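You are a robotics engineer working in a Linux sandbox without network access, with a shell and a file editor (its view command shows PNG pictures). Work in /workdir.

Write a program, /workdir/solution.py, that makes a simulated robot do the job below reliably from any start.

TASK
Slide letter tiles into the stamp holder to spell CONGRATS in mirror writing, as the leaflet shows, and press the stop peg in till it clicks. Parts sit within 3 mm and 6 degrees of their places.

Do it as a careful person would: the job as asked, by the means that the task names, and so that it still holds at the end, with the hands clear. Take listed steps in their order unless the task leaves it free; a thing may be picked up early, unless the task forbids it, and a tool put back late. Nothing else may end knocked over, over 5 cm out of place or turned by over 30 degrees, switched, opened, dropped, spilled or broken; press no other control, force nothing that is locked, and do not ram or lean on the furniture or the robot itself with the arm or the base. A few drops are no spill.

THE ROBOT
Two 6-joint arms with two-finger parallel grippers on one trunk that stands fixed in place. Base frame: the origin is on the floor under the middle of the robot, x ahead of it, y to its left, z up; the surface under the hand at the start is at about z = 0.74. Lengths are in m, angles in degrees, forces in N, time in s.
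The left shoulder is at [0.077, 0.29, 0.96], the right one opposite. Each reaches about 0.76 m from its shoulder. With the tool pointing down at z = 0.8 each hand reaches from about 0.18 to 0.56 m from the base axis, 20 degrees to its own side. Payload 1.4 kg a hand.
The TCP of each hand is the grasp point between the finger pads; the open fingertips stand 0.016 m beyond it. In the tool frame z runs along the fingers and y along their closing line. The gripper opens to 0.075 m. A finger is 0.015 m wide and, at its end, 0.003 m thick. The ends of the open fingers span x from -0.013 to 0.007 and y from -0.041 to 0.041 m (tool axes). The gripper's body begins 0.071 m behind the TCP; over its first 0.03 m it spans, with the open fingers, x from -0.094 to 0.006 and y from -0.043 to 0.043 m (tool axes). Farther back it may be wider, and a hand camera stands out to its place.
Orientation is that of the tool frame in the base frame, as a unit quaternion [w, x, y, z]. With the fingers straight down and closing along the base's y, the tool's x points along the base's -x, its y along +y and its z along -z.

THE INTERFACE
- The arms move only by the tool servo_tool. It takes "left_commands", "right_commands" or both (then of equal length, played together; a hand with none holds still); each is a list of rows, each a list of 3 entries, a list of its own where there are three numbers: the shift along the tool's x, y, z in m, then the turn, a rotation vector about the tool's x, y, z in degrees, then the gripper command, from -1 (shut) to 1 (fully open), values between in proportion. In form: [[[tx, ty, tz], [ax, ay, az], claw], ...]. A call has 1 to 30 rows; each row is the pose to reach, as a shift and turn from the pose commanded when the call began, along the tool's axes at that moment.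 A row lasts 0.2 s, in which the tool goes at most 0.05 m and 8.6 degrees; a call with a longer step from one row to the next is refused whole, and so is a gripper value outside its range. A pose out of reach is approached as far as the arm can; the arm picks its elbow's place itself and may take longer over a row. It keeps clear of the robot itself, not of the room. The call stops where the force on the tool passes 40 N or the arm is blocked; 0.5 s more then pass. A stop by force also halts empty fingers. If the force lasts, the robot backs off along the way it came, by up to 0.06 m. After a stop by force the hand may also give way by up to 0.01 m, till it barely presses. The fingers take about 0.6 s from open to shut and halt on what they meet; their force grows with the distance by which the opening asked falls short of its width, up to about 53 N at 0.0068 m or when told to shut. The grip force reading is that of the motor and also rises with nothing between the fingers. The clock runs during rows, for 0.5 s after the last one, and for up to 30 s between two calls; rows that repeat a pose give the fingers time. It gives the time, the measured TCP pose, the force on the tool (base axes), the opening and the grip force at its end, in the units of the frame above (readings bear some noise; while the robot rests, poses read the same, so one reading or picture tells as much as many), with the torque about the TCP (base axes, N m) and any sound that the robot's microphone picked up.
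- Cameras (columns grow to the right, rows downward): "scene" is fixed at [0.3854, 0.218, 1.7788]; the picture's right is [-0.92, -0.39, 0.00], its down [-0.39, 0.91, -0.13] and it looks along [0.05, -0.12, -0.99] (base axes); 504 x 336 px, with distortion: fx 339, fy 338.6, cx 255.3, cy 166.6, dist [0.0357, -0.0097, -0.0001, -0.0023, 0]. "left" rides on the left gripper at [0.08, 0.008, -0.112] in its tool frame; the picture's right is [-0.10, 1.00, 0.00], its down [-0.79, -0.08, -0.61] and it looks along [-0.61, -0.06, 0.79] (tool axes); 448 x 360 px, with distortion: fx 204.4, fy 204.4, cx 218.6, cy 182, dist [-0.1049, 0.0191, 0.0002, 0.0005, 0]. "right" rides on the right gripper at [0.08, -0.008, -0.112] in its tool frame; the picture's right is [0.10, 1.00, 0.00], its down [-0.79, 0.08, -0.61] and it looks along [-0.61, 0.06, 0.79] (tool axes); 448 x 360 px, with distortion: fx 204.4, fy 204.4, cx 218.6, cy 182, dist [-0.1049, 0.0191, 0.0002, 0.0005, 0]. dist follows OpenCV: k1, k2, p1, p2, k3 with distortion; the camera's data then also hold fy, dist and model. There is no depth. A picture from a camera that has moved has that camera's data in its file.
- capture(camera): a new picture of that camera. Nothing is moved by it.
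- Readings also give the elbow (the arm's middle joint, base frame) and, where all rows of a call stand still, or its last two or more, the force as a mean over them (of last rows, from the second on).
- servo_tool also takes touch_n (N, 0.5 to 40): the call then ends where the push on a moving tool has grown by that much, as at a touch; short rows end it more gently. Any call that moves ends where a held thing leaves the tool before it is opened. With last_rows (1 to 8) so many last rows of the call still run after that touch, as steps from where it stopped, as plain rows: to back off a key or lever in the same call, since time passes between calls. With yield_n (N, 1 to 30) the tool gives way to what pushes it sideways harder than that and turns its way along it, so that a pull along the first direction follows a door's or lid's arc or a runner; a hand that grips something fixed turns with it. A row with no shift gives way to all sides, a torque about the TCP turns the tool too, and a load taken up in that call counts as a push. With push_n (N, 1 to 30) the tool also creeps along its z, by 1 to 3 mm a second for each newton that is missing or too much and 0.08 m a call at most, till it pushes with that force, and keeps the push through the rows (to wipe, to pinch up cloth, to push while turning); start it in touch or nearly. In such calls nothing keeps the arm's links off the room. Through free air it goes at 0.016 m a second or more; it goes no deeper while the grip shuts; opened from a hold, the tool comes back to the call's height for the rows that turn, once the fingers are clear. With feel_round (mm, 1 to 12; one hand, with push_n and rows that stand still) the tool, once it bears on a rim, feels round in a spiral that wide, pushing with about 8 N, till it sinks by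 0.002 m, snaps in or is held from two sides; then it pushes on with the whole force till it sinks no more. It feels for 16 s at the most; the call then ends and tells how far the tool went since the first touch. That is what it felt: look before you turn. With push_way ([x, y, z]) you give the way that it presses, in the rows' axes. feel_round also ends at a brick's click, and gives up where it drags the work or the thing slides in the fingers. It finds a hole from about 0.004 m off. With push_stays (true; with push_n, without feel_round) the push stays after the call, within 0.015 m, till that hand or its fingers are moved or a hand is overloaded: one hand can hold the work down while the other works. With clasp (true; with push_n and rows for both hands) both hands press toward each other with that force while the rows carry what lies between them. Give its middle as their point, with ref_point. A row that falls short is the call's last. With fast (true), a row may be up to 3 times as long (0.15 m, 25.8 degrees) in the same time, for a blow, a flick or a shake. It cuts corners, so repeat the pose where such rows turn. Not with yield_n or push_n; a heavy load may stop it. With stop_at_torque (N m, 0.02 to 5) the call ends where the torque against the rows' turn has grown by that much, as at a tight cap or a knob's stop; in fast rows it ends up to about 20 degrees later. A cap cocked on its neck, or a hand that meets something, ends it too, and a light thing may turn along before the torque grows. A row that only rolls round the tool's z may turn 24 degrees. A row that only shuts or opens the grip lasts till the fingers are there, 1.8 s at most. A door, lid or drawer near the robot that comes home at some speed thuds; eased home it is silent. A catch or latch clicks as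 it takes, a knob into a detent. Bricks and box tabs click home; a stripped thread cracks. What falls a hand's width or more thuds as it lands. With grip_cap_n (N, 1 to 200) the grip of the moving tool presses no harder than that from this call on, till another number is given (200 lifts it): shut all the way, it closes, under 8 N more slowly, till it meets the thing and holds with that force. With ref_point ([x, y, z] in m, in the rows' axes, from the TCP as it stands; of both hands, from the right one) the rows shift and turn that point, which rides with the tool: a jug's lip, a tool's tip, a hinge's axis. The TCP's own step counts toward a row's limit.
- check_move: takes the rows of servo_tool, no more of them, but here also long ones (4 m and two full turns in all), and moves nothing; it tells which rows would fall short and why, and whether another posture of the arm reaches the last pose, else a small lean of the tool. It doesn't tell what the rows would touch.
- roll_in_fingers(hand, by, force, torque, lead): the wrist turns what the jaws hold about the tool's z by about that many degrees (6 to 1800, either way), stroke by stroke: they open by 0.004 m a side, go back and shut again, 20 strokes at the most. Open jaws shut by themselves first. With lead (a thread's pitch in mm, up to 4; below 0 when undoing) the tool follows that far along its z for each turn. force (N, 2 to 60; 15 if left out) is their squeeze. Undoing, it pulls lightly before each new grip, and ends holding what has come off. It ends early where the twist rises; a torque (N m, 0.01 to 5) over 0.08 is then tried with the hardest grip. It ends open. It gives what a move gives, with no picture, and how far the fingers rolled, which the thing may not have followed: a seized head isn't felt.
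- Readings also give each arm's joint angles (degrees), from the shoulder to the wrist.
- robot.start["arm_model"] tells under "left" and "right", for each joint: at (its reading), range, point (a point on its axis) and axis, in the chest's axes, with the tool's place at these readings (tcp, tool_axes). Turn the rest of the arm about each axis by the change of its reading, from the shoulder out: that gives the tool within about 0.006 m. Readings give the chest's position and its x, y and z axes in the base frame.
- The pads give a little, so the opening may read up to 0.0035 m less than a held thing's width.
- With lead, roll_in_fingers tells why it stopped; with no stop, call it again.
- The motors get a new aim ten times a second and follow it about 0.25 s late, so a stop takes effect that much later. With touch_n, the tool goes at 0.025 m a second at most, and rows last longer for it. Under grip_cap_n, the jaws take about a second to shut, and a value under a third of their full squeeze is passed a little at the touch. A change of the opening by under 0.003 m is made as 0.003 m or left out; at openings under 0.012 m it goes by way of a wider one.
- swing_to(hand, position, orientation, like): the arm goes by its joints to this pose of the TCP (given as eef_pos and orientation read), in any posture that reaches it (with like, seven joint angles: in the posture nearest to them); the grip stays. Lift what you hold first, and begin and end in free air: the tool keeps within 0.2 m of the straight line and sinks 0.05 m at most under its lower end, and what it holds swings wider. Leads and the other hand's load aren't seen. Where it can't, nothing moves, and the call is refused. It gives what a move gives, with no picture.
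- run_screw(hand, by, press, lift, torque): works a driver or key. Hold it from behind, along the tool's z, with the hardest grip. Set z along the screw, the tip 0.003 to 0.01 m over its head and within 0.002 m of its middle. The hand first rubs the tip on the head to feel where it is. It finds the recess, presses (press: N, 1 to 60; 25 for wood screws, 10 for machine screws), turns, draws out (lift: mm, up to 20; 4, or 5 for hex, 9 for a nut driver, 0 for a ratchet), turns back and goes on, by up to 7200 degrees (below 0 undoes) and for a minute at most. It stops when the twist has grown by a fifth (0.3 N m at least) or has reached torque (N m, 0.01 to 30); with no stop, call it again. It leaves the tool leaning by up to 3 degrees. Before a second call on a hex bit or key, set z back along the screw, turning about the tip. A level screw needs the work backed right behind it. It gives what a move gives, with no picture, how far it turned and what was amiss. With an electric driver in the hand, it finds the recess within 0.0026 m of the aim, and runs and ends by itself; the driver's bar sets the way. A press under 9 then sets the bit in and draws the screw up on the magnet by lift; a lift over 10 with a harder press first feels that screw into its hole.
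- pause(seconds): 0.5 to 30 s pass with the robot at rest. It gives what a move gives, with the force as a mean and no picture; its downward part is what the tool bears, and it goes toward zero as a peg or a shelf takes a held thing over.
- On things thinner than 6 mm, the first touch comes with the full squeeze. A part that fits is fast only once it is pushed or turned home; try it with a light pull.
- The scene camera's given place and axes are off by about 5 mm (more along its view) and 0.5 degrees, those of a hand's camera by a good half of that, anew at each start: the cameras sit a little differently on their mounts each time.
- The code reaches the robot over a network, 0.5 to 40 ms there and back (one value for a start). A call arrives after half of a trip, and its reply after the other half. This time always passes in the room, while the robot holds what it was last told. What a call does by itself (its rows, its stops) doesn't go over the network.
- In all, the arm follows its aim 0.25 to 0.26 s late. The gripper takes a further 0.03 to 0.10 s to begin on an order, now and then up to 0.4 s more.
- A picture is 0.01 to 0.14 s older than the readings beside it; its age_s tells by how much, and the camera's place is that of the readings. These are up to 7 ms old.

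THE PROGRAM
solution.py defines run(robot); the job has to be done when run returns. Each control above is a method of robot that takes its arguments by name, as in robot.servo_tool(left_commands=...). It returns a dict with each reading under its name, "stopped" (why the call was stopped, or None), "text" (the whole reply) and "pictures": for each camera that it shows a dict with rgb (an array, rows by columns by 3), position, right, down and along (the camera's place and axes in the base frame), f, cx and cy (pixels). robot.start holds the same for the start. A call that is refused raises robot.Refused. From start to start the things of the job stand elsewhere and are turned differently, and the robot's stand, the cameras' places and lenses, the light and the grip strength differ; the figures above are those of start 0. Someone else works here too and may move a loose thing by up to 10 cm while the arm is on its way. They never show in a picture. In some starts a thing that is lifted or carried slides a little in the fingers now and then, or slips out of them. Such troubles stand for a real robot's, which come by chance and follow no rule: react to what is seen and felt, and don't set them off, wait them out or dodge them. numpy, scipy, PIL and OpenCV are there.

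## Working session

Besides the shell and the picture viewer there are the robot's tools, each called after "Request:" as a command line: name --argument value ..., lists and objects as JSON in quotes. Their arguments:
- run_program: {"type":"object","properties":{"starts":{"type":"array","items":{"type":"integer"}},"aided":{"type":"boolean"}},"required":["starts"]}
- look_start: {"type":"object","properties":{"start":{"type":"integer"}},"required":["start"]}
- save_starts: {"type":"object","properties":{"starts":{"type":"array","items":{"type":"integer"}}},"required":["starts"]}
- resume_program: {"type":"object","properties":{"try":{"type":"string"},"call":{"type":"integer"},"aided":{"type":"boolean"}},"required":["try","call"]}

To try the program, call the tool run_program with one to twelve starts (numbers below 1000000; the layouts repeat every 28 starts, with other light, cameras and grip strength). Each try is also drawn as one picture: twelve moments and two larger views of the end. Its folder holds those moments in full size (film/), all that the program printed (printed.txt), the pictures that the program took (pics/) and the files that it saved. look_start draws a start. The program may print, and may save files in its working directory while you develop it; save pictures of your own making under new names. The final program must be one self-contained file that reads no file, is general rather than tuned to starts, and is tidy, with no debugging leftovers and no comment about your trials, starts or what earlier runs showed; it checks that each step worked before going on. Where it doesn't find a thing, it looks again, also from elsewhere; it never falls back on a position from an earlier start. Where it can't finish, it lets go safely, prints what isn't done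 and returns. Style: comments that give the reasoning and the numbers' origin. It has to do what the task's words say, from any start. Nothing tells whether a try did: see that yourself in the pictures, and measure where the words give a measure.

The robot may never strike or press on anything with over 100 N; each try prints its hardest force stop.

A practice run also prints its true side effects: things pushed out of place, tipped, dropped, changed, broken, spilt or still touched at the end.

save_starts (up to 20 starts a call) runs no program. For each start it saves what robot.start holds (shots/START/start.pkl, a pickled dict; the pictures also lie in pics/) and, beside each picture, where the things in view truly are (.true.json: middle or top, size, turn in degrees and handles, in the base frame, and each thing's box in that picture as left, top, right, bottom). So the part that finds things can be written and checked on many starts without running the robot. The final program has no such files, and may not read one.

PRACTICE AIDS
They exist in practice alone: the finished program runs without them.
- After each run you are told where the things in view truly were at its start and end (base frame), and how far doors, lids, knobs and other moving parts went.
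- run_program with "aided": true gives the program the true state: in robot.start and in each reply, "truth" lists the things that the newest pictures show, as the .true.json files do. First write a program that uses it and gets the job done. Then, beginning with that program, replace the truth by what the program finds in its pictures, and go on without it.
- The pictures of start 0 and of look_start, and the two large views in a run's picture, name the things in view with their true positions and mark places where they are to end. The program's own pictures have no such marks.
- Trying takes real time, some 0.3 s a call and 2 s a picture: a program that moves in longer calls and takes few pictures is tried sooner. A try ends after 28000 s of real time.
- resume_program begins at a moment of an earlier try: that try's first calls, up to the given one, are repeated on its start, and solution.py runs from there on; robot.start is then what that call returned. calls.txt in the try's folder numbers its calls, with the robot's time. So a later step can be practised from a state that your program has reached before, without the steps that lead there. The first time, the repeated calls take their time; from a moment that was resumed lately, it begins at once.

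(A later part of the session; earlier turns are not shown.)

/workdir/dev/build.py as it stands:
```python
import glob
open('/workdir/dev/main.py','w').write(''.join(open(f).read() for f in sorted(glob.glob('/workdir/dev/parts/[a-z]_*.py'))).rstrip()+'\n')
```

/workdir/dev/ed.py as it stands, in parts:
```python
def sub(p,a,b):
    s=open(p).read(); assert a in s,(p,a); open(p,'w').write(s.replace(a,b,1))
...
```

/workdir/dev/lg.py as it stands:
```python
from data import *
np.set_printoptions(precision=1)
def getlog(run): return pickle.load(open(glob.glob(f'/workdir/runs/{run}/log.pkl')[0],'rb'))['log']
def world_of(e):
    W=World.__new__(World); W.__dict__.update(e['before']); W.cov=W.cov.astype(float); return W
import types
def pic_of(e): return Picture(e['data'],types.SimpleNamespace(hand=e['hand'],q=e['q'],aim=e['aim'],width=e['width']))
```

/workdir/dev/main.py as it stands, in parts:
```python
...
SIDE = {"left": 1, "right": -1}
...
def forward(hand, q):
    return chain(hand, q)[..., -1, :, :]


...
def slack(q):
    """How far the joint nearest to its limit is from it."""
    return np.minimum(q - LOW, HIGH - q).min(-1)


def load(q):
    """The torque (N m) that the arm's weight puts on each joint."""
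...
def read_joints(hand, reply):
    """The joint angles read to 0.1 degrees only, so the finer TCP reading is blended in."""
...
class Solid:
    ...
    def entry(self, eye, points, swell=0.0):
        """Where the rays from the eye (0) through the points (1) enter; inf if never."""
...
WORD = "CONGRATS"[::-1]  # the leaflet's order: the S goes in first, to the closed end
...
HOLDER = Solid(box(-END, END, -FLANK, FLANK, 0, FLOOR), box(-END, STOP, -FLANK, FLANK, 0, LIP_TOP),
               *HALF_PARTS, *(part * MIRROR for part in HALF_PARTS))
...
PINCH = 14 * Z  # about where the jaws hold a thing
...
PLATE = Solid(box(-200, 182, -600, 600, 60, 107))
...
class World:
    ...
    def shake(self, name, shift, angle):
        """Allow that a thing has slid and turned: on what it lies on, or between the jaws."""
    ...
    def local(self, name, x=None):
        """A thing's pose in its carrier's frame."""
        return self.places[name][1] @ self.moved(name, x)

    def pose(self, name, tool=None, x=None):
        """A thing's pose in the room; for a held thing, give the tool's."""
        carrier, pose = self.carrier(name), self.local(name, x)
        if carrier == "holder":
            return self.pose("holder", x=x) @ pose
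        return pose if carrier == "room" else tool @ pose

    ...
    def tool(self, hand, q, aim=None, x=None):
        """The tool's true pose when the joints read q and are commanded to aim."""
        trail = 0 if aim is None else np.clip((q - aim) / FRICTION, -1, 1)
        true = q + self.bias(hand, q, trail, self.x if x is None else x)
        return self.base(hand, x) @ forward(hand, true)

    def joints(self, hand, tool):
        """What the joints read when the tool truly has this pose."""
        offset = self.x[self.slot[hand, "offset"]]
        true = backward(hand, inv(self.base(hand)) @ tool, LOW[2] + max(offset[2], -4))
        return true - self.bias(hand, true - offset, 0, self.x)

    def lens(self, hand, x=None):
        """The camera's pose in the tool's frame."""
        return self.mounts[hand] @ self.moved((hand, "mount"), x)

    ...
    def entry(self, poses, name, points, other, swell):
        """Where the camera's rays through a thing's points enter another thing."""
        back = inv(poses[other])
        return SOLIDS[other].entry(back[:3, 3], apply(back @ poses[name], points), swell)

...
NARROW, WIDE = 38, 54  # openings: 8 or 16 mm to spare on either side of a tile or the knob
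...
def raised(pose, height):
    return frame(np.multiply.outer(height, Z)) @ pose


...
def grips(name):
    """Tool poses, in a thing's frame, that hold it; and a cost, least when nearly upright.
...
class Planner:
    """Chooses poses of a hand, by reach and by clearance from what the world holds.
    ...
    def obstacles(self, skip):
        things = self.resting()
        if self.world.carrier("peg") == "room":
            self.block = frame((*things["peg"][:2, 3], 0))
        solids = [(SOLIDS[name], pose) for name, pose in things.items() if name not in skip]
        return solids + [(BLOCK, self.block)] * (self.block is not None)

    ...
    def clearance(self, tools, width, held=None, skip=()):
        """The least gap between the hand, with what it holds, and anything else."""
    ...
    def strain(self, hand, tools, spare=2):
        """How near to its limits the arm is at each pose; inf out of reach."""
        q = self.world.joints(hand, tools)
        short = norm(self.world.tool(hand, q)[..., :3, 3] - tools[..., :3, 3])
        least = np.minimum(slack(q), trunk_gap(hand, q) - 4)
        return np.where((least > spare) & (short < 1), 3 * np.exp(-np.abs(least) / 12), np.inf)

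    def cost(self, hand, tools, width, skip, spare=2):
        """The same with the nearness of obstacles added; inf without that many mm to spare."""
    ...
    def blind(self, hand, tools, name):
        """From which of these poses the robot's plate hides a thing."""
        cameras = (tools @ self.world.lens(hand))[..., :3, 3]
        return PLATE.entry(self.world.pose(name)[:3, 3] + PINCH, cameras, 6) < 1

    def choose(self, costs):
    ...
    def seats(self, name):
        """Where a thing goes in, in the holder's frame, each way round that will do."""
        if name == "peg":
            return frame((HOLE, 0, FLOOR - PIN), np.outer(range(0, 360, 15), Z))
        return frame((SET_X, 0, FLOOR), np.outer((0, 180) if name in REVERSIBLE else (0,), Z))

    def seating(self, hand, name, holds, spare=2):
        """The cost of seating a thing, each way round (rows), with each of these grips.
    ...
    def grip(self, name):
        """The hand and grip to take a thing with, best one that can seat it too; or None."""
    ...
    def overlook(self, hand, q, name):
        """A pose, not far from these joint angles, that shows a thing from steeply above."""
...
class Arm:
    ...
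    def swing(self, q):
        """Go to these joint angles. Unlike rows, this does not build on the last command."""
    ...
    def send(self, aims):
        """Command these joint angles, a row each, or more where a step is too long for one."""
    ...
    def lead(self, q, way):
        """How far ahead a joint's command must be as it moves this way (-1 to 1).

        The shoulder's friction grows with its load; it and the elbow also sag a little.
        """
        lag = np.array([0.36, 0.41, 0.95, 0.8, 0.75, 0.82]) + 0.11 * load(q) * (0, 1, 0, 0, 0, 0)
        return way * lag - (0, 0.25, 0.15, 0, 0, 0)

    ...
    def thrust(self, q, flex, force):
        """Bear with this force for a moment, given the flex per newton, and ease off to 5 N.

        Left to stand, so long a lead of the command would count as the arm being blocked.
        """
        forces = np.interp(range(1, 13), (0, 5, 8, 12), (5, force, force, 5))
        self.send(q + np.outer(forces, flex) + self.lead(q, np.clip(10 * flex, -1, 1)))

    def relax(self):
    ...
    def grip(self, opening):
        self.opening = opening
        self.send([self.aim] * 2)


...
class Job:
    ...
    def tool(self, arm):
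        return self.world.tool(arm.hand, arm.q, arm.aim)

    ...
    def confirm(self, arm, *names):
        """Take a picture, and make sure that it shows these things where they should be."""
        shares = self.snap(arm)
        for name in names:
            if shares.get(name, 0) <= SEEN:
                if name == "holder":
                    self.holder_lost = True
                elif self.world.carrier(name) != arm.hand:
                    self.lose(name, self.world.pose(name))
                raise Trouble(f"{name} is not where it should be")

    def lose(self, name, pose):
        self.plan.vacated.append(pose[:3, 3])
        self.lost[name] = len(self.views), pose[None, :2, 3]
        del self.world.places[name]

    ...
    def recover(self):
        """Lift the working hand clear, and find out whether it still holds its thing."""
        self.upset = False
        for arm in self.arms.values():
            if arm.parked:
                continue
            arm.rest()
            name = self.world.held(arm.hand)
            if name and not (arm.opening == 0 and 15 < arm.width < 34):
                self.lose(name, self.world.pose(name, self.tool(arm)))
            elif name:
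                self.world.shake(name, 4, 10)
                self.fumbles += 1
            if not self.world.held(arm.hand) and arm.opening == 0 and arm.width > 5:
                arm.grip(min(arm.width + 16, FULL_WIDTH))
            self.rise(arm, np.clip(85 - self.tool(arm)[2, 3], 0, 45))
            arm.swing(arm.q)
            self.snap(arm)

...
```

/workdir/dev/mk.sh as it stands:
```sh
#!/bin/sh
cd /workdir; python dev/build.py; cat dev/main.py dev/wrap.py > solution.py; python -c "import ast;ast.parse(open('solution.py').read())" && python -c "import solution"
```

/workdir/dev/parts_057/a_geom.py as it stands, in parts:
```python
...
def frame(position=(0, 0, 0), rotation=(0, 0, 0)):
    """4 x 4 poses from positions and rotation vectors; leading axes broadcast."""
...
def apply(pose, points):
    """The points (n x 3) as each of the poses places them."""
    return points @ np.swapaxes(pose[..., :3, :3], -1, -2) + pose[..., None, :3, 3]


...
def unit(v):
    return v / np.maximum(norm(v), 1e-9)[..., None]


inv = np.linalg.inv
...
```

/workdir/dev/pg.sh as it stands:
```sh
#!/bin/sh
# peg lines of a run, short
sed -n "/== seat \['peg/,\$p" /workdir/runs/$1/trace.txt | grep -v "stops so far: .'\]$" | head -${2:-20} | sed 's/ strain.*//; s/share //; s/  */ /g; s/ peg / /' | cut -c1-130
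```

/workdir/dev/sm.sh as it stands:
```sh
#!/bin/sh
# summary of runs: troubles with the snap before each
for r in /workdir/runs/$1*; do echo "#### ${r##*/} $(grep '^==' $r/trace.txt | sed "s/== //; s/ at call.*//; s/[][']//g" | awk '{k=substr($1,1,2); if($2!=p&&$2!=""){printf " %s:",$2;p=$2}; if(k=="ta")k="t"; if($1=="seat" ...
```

```bash
cd /workdir/dev; cp main.py ../solution.py; python - <<'E'
from lg import *
L=getlog('058_start315'); h='left'
for e in L:
    if 783<=e['n']<=802:
        if e['kind']=='snap': W=world_of(e); print(e['n'],'snap',e['q'],e['aim']-e['q'],W.tool(h,e['q'])[:3,3])
        else:
            q=read_joints(h,e['reply']); c=e['kw'].get('left_commands')
            print(e['n'],e['kind'],q,forward(h,q)[:3,3],len(c or []), np.array(c[-1][0])*1e3 if c else '', e['reply']['left_contact_force'])
E
sed -n 1,22p ../runs/058_start315/trace.txt | sed 's/share //; s/  */ /g' | cut -c1-170
```

```text
783 pause [-25.8  67.9  45.5  29.3   3.5   6.3] [619.6  23.4  60. ] 0  [4.5, -2.1, 1.2]
784 snap [-25.8  67.9  45.5  29.3   3.5   6.3] [ 0.2 -1.1  1.1 -1.1  1.   0.7] [615.   35.2  50.5]
785 servo_tool [-25.8  68.2  45.9  29.    3.5   6.3] [618.1  23.8  54.3] 14 [70.9 -4.9 25.2] [-5.8, 2.1, 5.9]
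786 servo_tool [-25.9  68.4  45.5  29.3   3.5   6.2] [617.9  23.6  54.1] 12 [0. 0. 0.] [-7.0, 2.4, 7.4]
787 servo_tool [-25.9  67.9  46.7  28.3   3.5   6.2] [617.5  23.7  53.3] 12 [0. 0. 0.] [-6.2, 2.9, 5.9]
788 servo_tool [-25.8  68.3  46.   28.7   3.5   6.3] [618.6  23.6  53.5] 12 [0. 0. 0.] [4.8, -2.8, 9.5]
789 servo_tool [-25.8  67.9  46.9  28.    3.5   6.3] [618.   24.1  52.9] 12 [0. 0. 0.] [-4.9, 0.7, 8.6]
790 servo_tool [-26.   67.9  46.7  28.4   3.5   6.2] [617.1  22.7  54.3] 12 [0. 0. 0.] [-7.4, 4.6, 0.3]
791 pause [-26.   68.   46.3  28.6   3.6   6.2] [617.6  22.2  55.1] 0  [-7.8, 3.9, 0.4]
792 pause [-26.   68.   46.3  28.6   3.6   6.2] [617.6  22.2  55.1] 0  [-9.1, 3.7, 1.2]
793 servo_tool [-26.   68.6  41.1  34.5   3.6   6.3] [616.4  22.6  69.6] 8 [-45.3   2.4 -50.3] [-2.3, 1.0, -8.4]
794 swing_to [-26.   69.1  40.6  34.6   3.6   6.2] [616.7  22.3  66.9] 0  [2.8, -2.0, -5.7]
795 pause [-26.   69.2  40.8  34.2   3.6   6.2] [617.   22.1  65.4] 0  [2.1, -1.7, -4.7]
796 pause [-26.   69.3  40.8  34.2   3.6   6.2] [617.   22.1  65.1] 0  [2.6, -1.7, -5.4]
797 snap [-26.   69.3  40.8  34.2   3.6   6.2] [ 0.  -0.7  0.3  0.3 -0.   0.1] [613.2  32.8  56.9]
798 servo_tool [-68.6  71.7  24.7  56.9   9.   18.5] [ 264.2 -255.3  101.7] 30 [ 103.5 -425.7 -106.4] [-2.4, 4.9, 0.1]
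799 servo_tool [-69.7  73.6  23.9  55.    8.9  18.8] [ 256.7 -264.8   89.4] 7 [-2.1 -5.6 21.6] [-0.5, 2.2, 0.8]
800 pause [-69.7  73.7  23.9  55.    8.9  18.8] [ 256.7 -264.8   88.4] 0  [-0.8, 2.2, 2.0]
801 snap [-69.7  73.7  23.9  55.    8.9  18.8] [-0.1  3.3 -3.   0.7  0.3  0. ] [ 265.3 -249.3   72. ]
802 servo_tool [-69.7  79.   17.9  55.4   9.1  19.1] [ 258.2 -271.5   68.1] 9 [ 4.3 -1.5 16.8] [-0.8, 4.0, 2.4]
== survey [] at call 0
 wall 0 [70.7 70.7 0. ] 603.6790727740508 missing set()
== draw [] at call 58
 65 approach l holder w74.5 0.25 h 0.25 est [ 0. 0. 0. 0. 0. -0.] true [0. 0.] z0 yaw0 tilt0 F [-3.7 0.2 -0.9] strain [-0.2 0. -0.2 0.3 0.3 0.1]
!! trouble holder is not where it should be
== recover [] at call 65
 70 recover l w74.5 F [-1.5 0. 0.1] strain [ 0.1 -0.3 0.1 -0. -0. 0. ]
== survey [] at call 70
 wall 0 [70.7 70.7 0. ] 604.2064049092505 missing set()
== draw [] at call 130
 137 approach l holder w74.9 0.82 h 0.82 est [ 0. 0. 0. 0. 0. -0.] true [0. 0.] z0 yaw0 tilt0 F [-3. 1.9 -1.8] strain [-0.2 -0.3 -1.5 0.4 0.3 0.2]
 142 approach l holder w74.9 0.87 h 0.87 est [-0. 0. 0. 0. 0. 0.] true [0. 0.] z0 yaw0 tilt0 F [-5.2 1.4 2.9] strain [ 0.1 1. 0.4 -1.4 0. 0.7]
 152 approach l holder w74.9 0.84 h 0.84 est [ 0. -0. 0. 0. 0. -0.] true [0. 0.] z0 yaw0 tilt0 F [ 6.3 -4. 2. ] strain [ 0.3 -0.3 0.8 -1. 0.6 0.5]
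 162 approach l holder w74.9 0.90 h 0.90 est [ 0. 0. 0. 0. 0. -0.] true [0. 0.] z0 yaw0 tilt0 F [ 2.1 -1.5 -0.8] strain [-0.1 -0.3 -0.4 -0.5 -0.5 -1. ]
!! trouble the hand could not be lined up with holder
== recover [] at call 170
 176 recover l w74.9 F [ 2.9 -0.5 0.2] strain [ 0.1 -0.2 1.6 -1.2 -0.1 -0. ]
== draw [] at call 176
 179 approach l holder w74.9 0.79 h 0.79 est [ 0. 0. 0. 0. 0. -0.] true [0. 0.] z0 yaw0 tilt0 F [ 5.1 -2.7 -0.2] strain [ 0.1 -0.8 1.1 -1.2 0.3 -0. ]
 182 approach l holder w74.9 0.84 h 0.84 est [0. 0. 0. 0. 0. 0.] true [0. 0.] z0 yaw0 tilt0 F [ 0.6 -0.9 2. ] strain [ 0.2 1.8 0.7 -0.7 0.6 0.1]
 208 draw l w74.9 F [ 0.4 -0.3 -2.8] strain [-0. -2.1 -1. 1.3 0.1 0. ]
== take ['S'] at call 208
```

```bash
cd /workdir/dev; cat ed.py | head -20; python - <<'E'
from ed import *
sub(F,'''        Left to stand, so long a lead of the command would count as the arm being blocked.
        """
        forces = np.interp(range(1, 13), (0, 5, 8, 12), (5, force, force, 5))
        self.send(q + np.outer(forces, flex) + self.lead(q, np.clip(10 * flex, -1, 1)))
''','''        Once the shoulder's command leads by 10 degrees, the robot takes the arm to be
        blocked. It ends the call half a second later, when the force has been borne.
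        """
        forces = np.interp(range(1, 13), (0, 5, 8, 12), (5, force, force, 5))
        try:
            self.send(q + np.outer(forces, flex) + self.lead(q, np.clip(10 * flex, -1, 1)))
        except Trouble as stop:
            if "blocked" not in str(stop):
                raise
            self.swing(self.q)  # so that the command is known again
''')
sub(E,'''        """From which of these poses the robot's plate hides a thing."""
        cameras = (tools @ self.world.lens(hand))[..., :3, 3]
        return PLATE.entry(self.world.pose(name)[:3, 3] + PINCH, cameras, 6) < 1
''','''        """From which of these poses the robot's plate, or what stands higher, hides a thing."""
        cameras = (tools @ self.world.lens(hand))[..., :3, 3]
        place, screens = self.world.pose(name)[:3, 3], [(PLATE, frame())]
        if name != "holder":  # that is too long to be hidden
            screens += [(solid, inv(pose)) for solid, pose in self.obstacles([name])
                        if pose[2, 3] > place[2] + 3]
        return np.any([solid.entry(apply(back, [place + PINCH]), apply(back, cameras), 6) < 1
                       for solid, back in screens], 0)
''')
E
python build.py; sed -n 45,52p parts/a_geom.py; python - <<'E'
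from lg import *
L=getlog('058_start270')
T0={}
for e in L:
    if e['kind']=='snap': T0={**e['T'],**T0}
for e in L:
    if e['kind']=='snap' and e['n'] in (382,387,406,425):
        W=world_of(e); P=Planner(W); P.wall=(unit(np.array([1.,0,0])),900); P.vacated=[t[0] for t in T0.values()]
        tool=W.tool(e['hand'],e['q'],e['aim']); print(e['n'],P.blind('left',tool[None],'G'),P.blind('left',np.array([tool,raised(tool,60)]),'G'))
        if e['n']==382:
            t=time.time(); h,hold=P.grip('G'); print(h,hold,P.blind(h,(W.pose('G')@hold)[None],'G'),time.time()-t); print(P.overlook(h,e['q'],'G'))
E
```

```text
def sub(p,a,b):
    s=open(p).read(); assert a in s,(p,a); open(p,'w').write(s.replace(a,b,1))
def between(p,a,b,new):
    s=open(p).read(); i=s.index(a); j=s.index(b,i) if b else len(s); open(p,'w').write(s[:i]+new+s[j:])
A,B,C,D,E,F,G=('/workdir/dev/parts/%s.py'%n for n in 'a_geom b_shapes c_picture d_world e_plan f_arm g_job'.split())


def apply(pose, points):
    """The points (n x 3) as each of the poses places them."""
    return points @ np.swapaxes(pose[..., :3, :3], -1, -2) + pose[..., None, :3, 3]


def heading(pose):
382 [ True] [ True False]
left [[-0.  -1.   0.  -0. ]
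 [-0.7  0.   0.7 -7.1]
 [-0.7  0.  -0.7 24.1]
 [ 0.   0.   0.   1. ]] [ True] 0.05933547019958496
[[  -1.    -0.2    0.1  260.2]
 [  -0.3    0.9   -0.2 -186.2]
 [  -0.    -0.3   -1.    76.8]
 [   0.     0.     0.     1. ]]
387 [ True] [ True  True]
406 [ True] [ True False]
425 [ True] [ True False]
```

```bash
cd /workdir/dev; python resume.py 058_start315:peg:784 058_start270:G:379
```

```text
058_start315:peg:784 call 784 time 1395.3
058_start270:G:379 call 379 time 688.3
```

Request:
resume_program --try "058_start315" --call 784 --aided true

```text
start 315: the program ran to its end; ended at 1398 s after 9 calls; force stops 0; side effects: stamp stop is still touched; picture: runs/060_start315/film.png
truly, at the start (base frame, m): stamp holder middle [0.627, 0.096, 0.751], turned -31.0 degrees; letter s tile middle [0.464, -0.039, 0.752], turned -97.0 degrees; letter t tile middle [0.271, -0.117, 0.752], turned -110.0 degrees; letter a tile middle [0.533, -0.014, 0.752], turned -72.0 degrees; letter r tile middle [0.227, -0.025, 0.752], turned 124.0 degrees; letter g tile middle [0.395, 0.113, 0.752], turned -82.0 degrees; letter n tile middle [0.382, -0.114, 0.752], turned -140.0 degrees; letter o tile middle [0.39, -0.213, 0.752], turned 130.0 degrees; letter c tile middle [0.283, -0.054, 0.752], turned -84.0 degrees; teal stop peg middle [0.278, -0.275, 0.761], turned 145.0 degrees; letter y tile middle [0.332, -0.24, 0.752], turned -119.0 degrees; peg block middle [0.278, -0.275, 0.747], turned -125.0 degrees; letter e tile middle [0.516, 0.042, 0.752], turned -144.0 degrees; stamp leaflet middle [0.678, -0.24, 0.873], turned -143.0 degrees
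truly, at the end (base frame, m): stamp holder middle [0.553, 0.076, 0.751], turned -33.0 degrees; letter s tile middle [0.477, 0.125, 0.766], turned -33.0 degrees; letter t tile middle [0.495, 0.113, 0.766], turned -33.0 degrees; letter a tile middle [0.513, 0.101, 0.766], turned -33.0 degrees; letter r tile middle [0.532, 0.089, 0.766], turned -33.0 degrees; letter g tile middle [0.55, 0.078, 0.766], turned -33.0 degrees; letter n tile middle [0.569, 0.066, 0.766], turned -33.0 degrees; letter o tile middle [0.587, 0.054, 0.766], turned 147.0 degrees; letter c tile middle [0.605, 0.042, 0.766], turned -33.0 degrees; teal stop peg middle [0.625, 0.029, 0.768], turned -157.0 degrees; letter e tile middle [0.516, 0.042, 0.752], turned -144.0 degrees; stamp leaflet middle [0.678, -0.24, 0.873], turned -143.0 degrees; letter y tile middle [0.332, -0.24, 0.752], turned -119.0 degrees
ution.py", line 1921, in advance
    self.seat(name)
    ~~~~~~~~~^^^^^^
  File "solution.py", line 2019, in f
    try: return g(s, *a, **kw)
                ~^^^^^^^^^^^^^
  File "solution.py", line 1765, in seat
    return self.put_back(arm, name) if name == "peg" else self.stand_down(arm, name)
           ~~~~~~~~~~~~~^^^^^^^^^^^
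  File "solution.py", line 2019, in f
    try: return g(s, *a, **kw)
                ~^^^^^^^^^^^^^
  File "solution.py", line 1899, in put_back
    world, pose = self.world, self.taken_from[name]
                              ~~~~~~~~~~~~~~~^^^^^^
KeyError: 'peg'
```

Request:
resume_program --try "058_start270" --call 379 --aided true

```text
start 270: the program ran to its end; ended at 1284 s after 340 calls; force stops 0; side effects: none; picture: runs/061_start270/film.png
truly, at the start (base frame, m): stamp holder middle [0.41, 0.071, 0.751], turned -121.0 degrees; letter s tile middle [0.66, 0.102, 0.752], turned -164.0 degrees; letter t tile middle [0.355, -0.107, 0.752], turned 30.0 degrees; letter a tile middle [0.477, -0.084, 0.752], turned -100.0 degrees; letter r tile middle [0.601, -0.05, 0.752], turned 24.0 degrees; letter g tile middle [0.178, -0.203, 0.752], turned 159.0 degrees; letter n tile middle [0.407, -0.059, 0.752], turned 130.0 degrees; letter o tile middle [0.606, 0.266, 0.752], turned -91.0 degrees; letter c tile middle [0.708, 0.134, 0.752], turned 42.0 degrees; teal stop peg middle [0.229, -0.16, 0.761], turned 112.0 degrees; letter y tile middle [0.403, -0.17, 0.752], turned -119.0 degrees; peg block middle [0.229, -0.16, 0.747], turned -158.0 degrees; red velvet bar middle [0.187, -0.364, 0.753], turned -126.0 degrees; letter e tile middle [0.587, 0.113, 0.752], turned -144.0 degrees; stamp leaflet middle [0.757, -0.17, 0.873], turned -136.0 degrees
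truly, at the end (base frame, m): stamp holder middle [0.41, 0.072, 0.751], turned -121.0 degrees; letter s tile middle [0.455, 0.149, 0.766], turned 59.0 degrees; letter t tile middle [0.445, 0.13, 0.766], turned -121.0 degrees; letter a tile middle [0.434, 0.111, 0.766], turned -121.0 degrees; letter r tile middle [0.422, 0.093, 0.766], turned -121.0 degrees; letter g tile middle [0.411, 0.074, 0.766], turned -121.0 degrees; letter n tile middle [0.4, 0.055, 0.766], turned 59.0 degrees; letter o tile middle [0.389, 0.036, 0.766], turned -121.0 degrees; letter c tile middle [0.378, 0.018, 0.766], turned -121.0 degrees; teal stop peg middle [0.365, -0.003, 0.761], turned -40.0 degrees; red velvet bar middle [0.187, -0.364, 0.753], turned -126.0 degrees; peg block middle [0.228, -0.158, 0.747], turned -158.0 degrees; letter y tile middle [0.403, -0.17, 0.752], turned -119.0 degrees
truly, parts that move: pink box front wall turns from 90 (shut) to 0 (open) degrees: -0 at the start, -0 to -0 on the way, -0 at the end
```

```bash
cd /workdir; sh dev/sm.sh 06; sh dev/pg.sh 060_start315 30
```

```text
#### 060_start315  peg:s,pu,
KeyError: 'peg'
end {}
cpu 0 calls 789
#### 061_start270  G:t,s,p, N:t,s,p, O:t,s,p, C:t,dr,se,t,s,st,t,s,p, peg:t,s,pr,
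  call 706 servo_tool ['heard: snap']
end {'peg block': [-1.0, 2.0, 0.0]}
cpu 31 calls 715
== seat ['peg'] at call 789
== put_back ['peg'] at call 789
Traceback (most recent call last):
 File "solution.py", line 2029, in run
 try: _run(R)
 ~~~~^^^
 File "solution.py", line 1967, in run
 Job(robot).run()
 ~~~~~~~~~~~~~~^^
 File "solution.py", line 1950, in run
 if not all(self.finish(name) for name in parts):
 ~~~^^^^^^^^^^^^^^^^^^^^^^^^^^^^^^^^^^^^^
 File "solution.py", line 1950, in <genexpr>
 if not all(self.finish(name) for name in parts):
 ~~~~~~~~~~~^^^^^^
 File "solution.py", line 2051, in <lambda>
 Job.finish = lambda s, name: name in s.done or _fin(s, name)
 ~~~~^^^^^^^^^
 File "solution.py", line 1939, in finish
 self.advance(name)
 ~~~~~~~~~~~~^^^^^^
 File "solution.py", line 1921, in advance
 self.seat(name)
 ~~~~~~~~~^^^^^^
 File "solution.py", line 2019, in f
 try: return g(s, *a, **kw)
 ~^^^^^^^^^^^^^
 File "solution.py", line 1765, in seat
 return self.put_back(arm, name) if name == "peg" else self.stand_down(arm, name)
 ~~~~~~~~~~~~~^^^^^^^^^^^
```

```bash
cd /workdir/dev; cp main.py ../solution.py; python - <<'E'
from lg import *
L=getlog('058_start315'); T0={}
for e in L:
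    if e['kind']=='snap': T0={**e['T'],**T0}
S=[e for e in L if e['kind']=='snap']
def mk(e):
    W=world_of(e); P=Planner(W); P.wall=(unit(np.array([1.,1,0])),604); P.vacated=[t[0] for n,t in T0.items() if n in WORD or n=='peg']+list(apply(frame((*T0['holder'][0][:2],0),T0['holder'][1]*Z),HOLDER.corners)); return W,P
for e in S:
    if e['n'] in (774,781,784,797,801):
        W,P=mk(e); hold=inv(W.local('peg')); tools=W.pose('holder')@P.seats('peg')@hold
        q=W.joints('left',tools); st=P.strain('left',tools,-50); cl=np.minimum(P.clearance(tools,22,skip=['peg']),P.clearance(tools,NARROW,skip=['peg']))
        ok=np.isfinite(st)&(cl>-8)
        print(e['n'],[(int(i*15),round(slack(q[i]),1),round(cl[i],1)) for i in np.flatnonzero(ok)], P.seating('left','peg',hold[None],0).min())
e=[e for e in S if e['n']==762][0]; W,P=mk(e)
holds,own=grips('peg'); tools=W.pose('peg')@holds
for h in SIDE:
    c=P.cost(h,tools,NARROW,['peg']); s=P.seating(h,'peg',holds).min(0); t=own+c+s
    for i in np.argsort(t)[:4]: print(h,'own',own[i].round(1),'take',c[i].round(1),'seat',s[i].round(1),'tilt',np.degrees(np.arccos(-tools[i,2,2])).round(),'elbow',W.joints(h,tools[i])[2].round(), 'blind',P.blind(h,tools[i][None],'peg'))
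    print(h,'feasible take',np.isfinite(c).sum(),'seat',np.isfinite(s).sum())
E
```

```text
774 [(0, np.float64(25.7), np.float64(5.5)), (15, np.float64(25.0), np.float64(3.0)), (30, np.float64(17.6), np.float64(-0.1)), (330, np.float64(2.1), np.float64(-0.1)), (345, np.float64(20.4), np.float64(3.0))] 1.121011587959884
781 [(0, np.float64(25.3), np.float64(4.9)), (15, np.float64(24.6), np.float64(2.4)), (30, np.float64(17.4), np.float64(-0.7)), (330, np.float64(0.6), np.float64(-0.5)), (345, np.float64(19.8), np.float64(2.5))] 1.254129204940925
784 [(0, np.float64(25.0), np.float64(4.8)), (15, np.float64(24.4), np.float64(2.2)), (30, np.float64(17.2), np.float64(-0.8)), (330, np.float64(-0.1), np.float64(-0.5)), (345, np.float64(19.5), np.float64(2.4))] 1.289224678120623
797 [(0, np.float64(24.3), np.float64(4.6)), (15, np.float64(23.7), np.float64(2.0)), (30, np.float64(16.3), np.float64(-1.0)), (345, np.float64(18.5), np.float64(2.2))] 1.3595299524929154
801 [] inf
left own 1.2 take 0.5 seat 1.1 tilt 35.0 elbow 48.0 blind [False]
left own 1.5 take 0.4 seat 1.0 tilt 40.0 elbow 51.0 blind [False]
left own 1.5 take 0.5 seat 1.0 tilt 40.0 elbow 61.0 blind [False]
left own 1.2 take 0.7 seat 1.1 tilt 35.0 elbow 53.0 blind [False]
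left feasible take 44 seat 120
right own 1.0 take inf seat inf tilt 30.0 elbow 106.0 blind [False]
right own 1.5 take inf seat inf tilt 30.0 elbow 106.0 blind [False]
right own 0.7 take inf seat inf tilt 25.0 elbow 111.0 blind [False]
right own 1.2 take inf seat inf tilt 25.0 elbow 111.0 blind [False]
right feasible take 137 seat 0
```

```bash
cd /workdir/dev; python - <<'E'
from ed import *
sub(G,'''                    self.lose(name, self.world.pose(name))
                raise''','''                    self.lose(name, self.world.pose(name))
                else:  # it may have tipped between the jaws
                    self.world.shake(name, 0, 10)
                raise''')
sub(G,'''            elif name:
                self.world.shake(name, 4, 10)
''','''            elif name:  # a picture can misjudge the round peg's tilt by 8 degrees
                self.world.shake(name, 4, 2 if name == "peg" else 10)
''')
E
python build.py; python - <<'E'
from lg import *
f='st_058_start315_peg_784.pkl'; st=pickle.load(open(f,'rb'))
e=[e for e in getlog('058_start315') if e['kind']=='snap' and e['n']==784][0]
b=dict(e['before']); b['cov']=b['cov'].astype(float); st['world']=b; st['vacated']+=[st['T']['peg'][0]]
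pickle.dump(st,open(f,'wb'))
E
python resume.py 058_start315:peg:784
```

```text
058_start315:peg:784 call 784 time 1395.3
```

Request:
resume_program --try "058_start315" --call 784

```text
start 315: the program ran to its end; ended at 1498 s after 76 calls; force stops 0; side effects: none; picture: runs/062_start315/film.png
truly, at the start (base frame, m): stamp holder middle [0.627, 0.096, 0.751], turned -31.0 degrees; letter s tile middle [0.464, -0.039, 0.752], turned -97.0 degrees; letter t tile middle [0.271, -0.117, 0.752], turned -110.0 degrees; letter a tile middle [0.533, -0.014, 0.752], turned -72.0 degrees; letter r tile middle [0.227, -0.025, 0.752], turned 124.0 degrees; letter g tile middle [0.395, 0.113, 0.752], turned -82.0 degrees; letter n tile middle [0.382, -0.114, 0.752], turned -140.0 degrees; letter o tile middle [0.39, -0.213, 0.752], turned 130.0 degrees; letter c tile middle [0.283, -0.054, 0.752], turned -84.0 degrees; teal stop peg middle [0.278, -0.275, 0.761], turned 145.0 degrees; letter y tile middle [0.332, -0.24, 0.752], turned -119.0 degrees; peg block middle [0.278, -0.275, 0.747], turned -125.0 degrees; letter e tile middle [0.516, 0.042, 0.752], turned -144.0 degrees; stamp leaflet middle [0.678, -0.24, 0.873], turned -143.0 degrees
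truly, at the end (base frame, m): stamp holder middle [0.636, 0.09, 0.751], turned -32.0 degrees; letter s tile middle [0.561, 0.137, 0.766], turned -32.0 degrees; letter t tile middle [0.58, 0.126, 0.766], turned -32.0 degrees; letter a tile middle [0.598, 0.114, 0.766], turned -32.0 degrees; letter r tile middle [0.616, 0.102, 0.766], turned -32.0 degrees; letter g tile middle [0.635, 0.091, 0.766], turned -32.0 degrees; letter n tile middle [0.653, 0.079, 0.766], turned -32.0 degrees; letter o tile middle [0.672, 0.067, 0.766], turned 148.0 degrees; letter c tile middle [0.69, 0.055, 0.766], turned -32.0 degrees; teal stop peg middle [0.709, 0.044, 0.762], turned -157.0 degrees; letter y tile middle [0.332, -0.24, 0.752], turned -119.0 degrees
```

```bash
cd /workdir; cp dev/main.py solution.py; sh dev/pg.sh 062_start315 30; tail -3 runs/062_start315/trace.txt | cut -c1-150
```

```text
== seat ['peg'] at call 789
 792 seat l w20.3 1.00 h 0.92 est [87. -0.7 36.7 -0.2 0.6 -0.1] F [ 0.4 -1. 1.6]
 795 seat l w20.3 1.00 h 0.91 est [88.1 -0.2 12.9 0.2 0.6 -0.2] F [ 2.8 -1.6 4.4]
 800 seat l w20.3 1.00 h 0.89 est [87.6 1.2 19.9 1. 0.4 -1.4] F [ 6.2 -2.9 -0.6]
 806 seat l w20.3 1.00 h 0.91 est [87.3 -0.1 16.8 0.1 -0. 0.2] F [ 2. -1.2 -1.8]
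 809 seat l w20.3 1.00 h 0.86 est [87.2 -0.1 12.3 0.1 -0.3 0.3] F [-7.6 3.5 3.3]
== press ['peg'] at call 809
 call 815 servo_tool ['heard: snap', 'stopped in row 8 (left hand): the arm was blocked; the commanded pose is now the measured on
 821 let_go l w38.1 1.00 h 0.85 est [87.1 0. 6.5 0. 0. 0. ] F [ 0.1 -0.4 -2.7]
== draw [] at call 821
 824 approach l holder w74.9 0.76 h 0.76 est [0. 0. 0. 0. 0. 0.] F [ 0.8 -0.7 -0.7]
 827 approach l holder w74.9 0.74 h 0.74 est [-0. 0. 0. 0. 0. 0.] F [0.5 0.6 1.4]
 831 approach l holder w74.9 0.81 h 0.81 est [-0. 0. 0. 0. 0. 0.] F [-5.5 2.7 1.1]
 834 approach l holder w74.9 0.82 h 0.82 est [ 0. -0. 0. 0. 0. -0.] F [-4.3 1.1 1. ]
 853 draw l w74.9 F [ 0.3 -0.5 -2.1]
end {}
cpu 3 calls 856
 853 draw l  w74.9  F [ 0.3 -0.5 -2.1] strain [-0.1 -1.9 -2.2  1.8  0.1 -0. ]
end {}
cpu 3 calls 856
```

```bash
cd /workdir; sh dev/mk.sh; df -h /workdir | tail -1
```

```text
/dev/vda        252G   18G   65G  22% /
```

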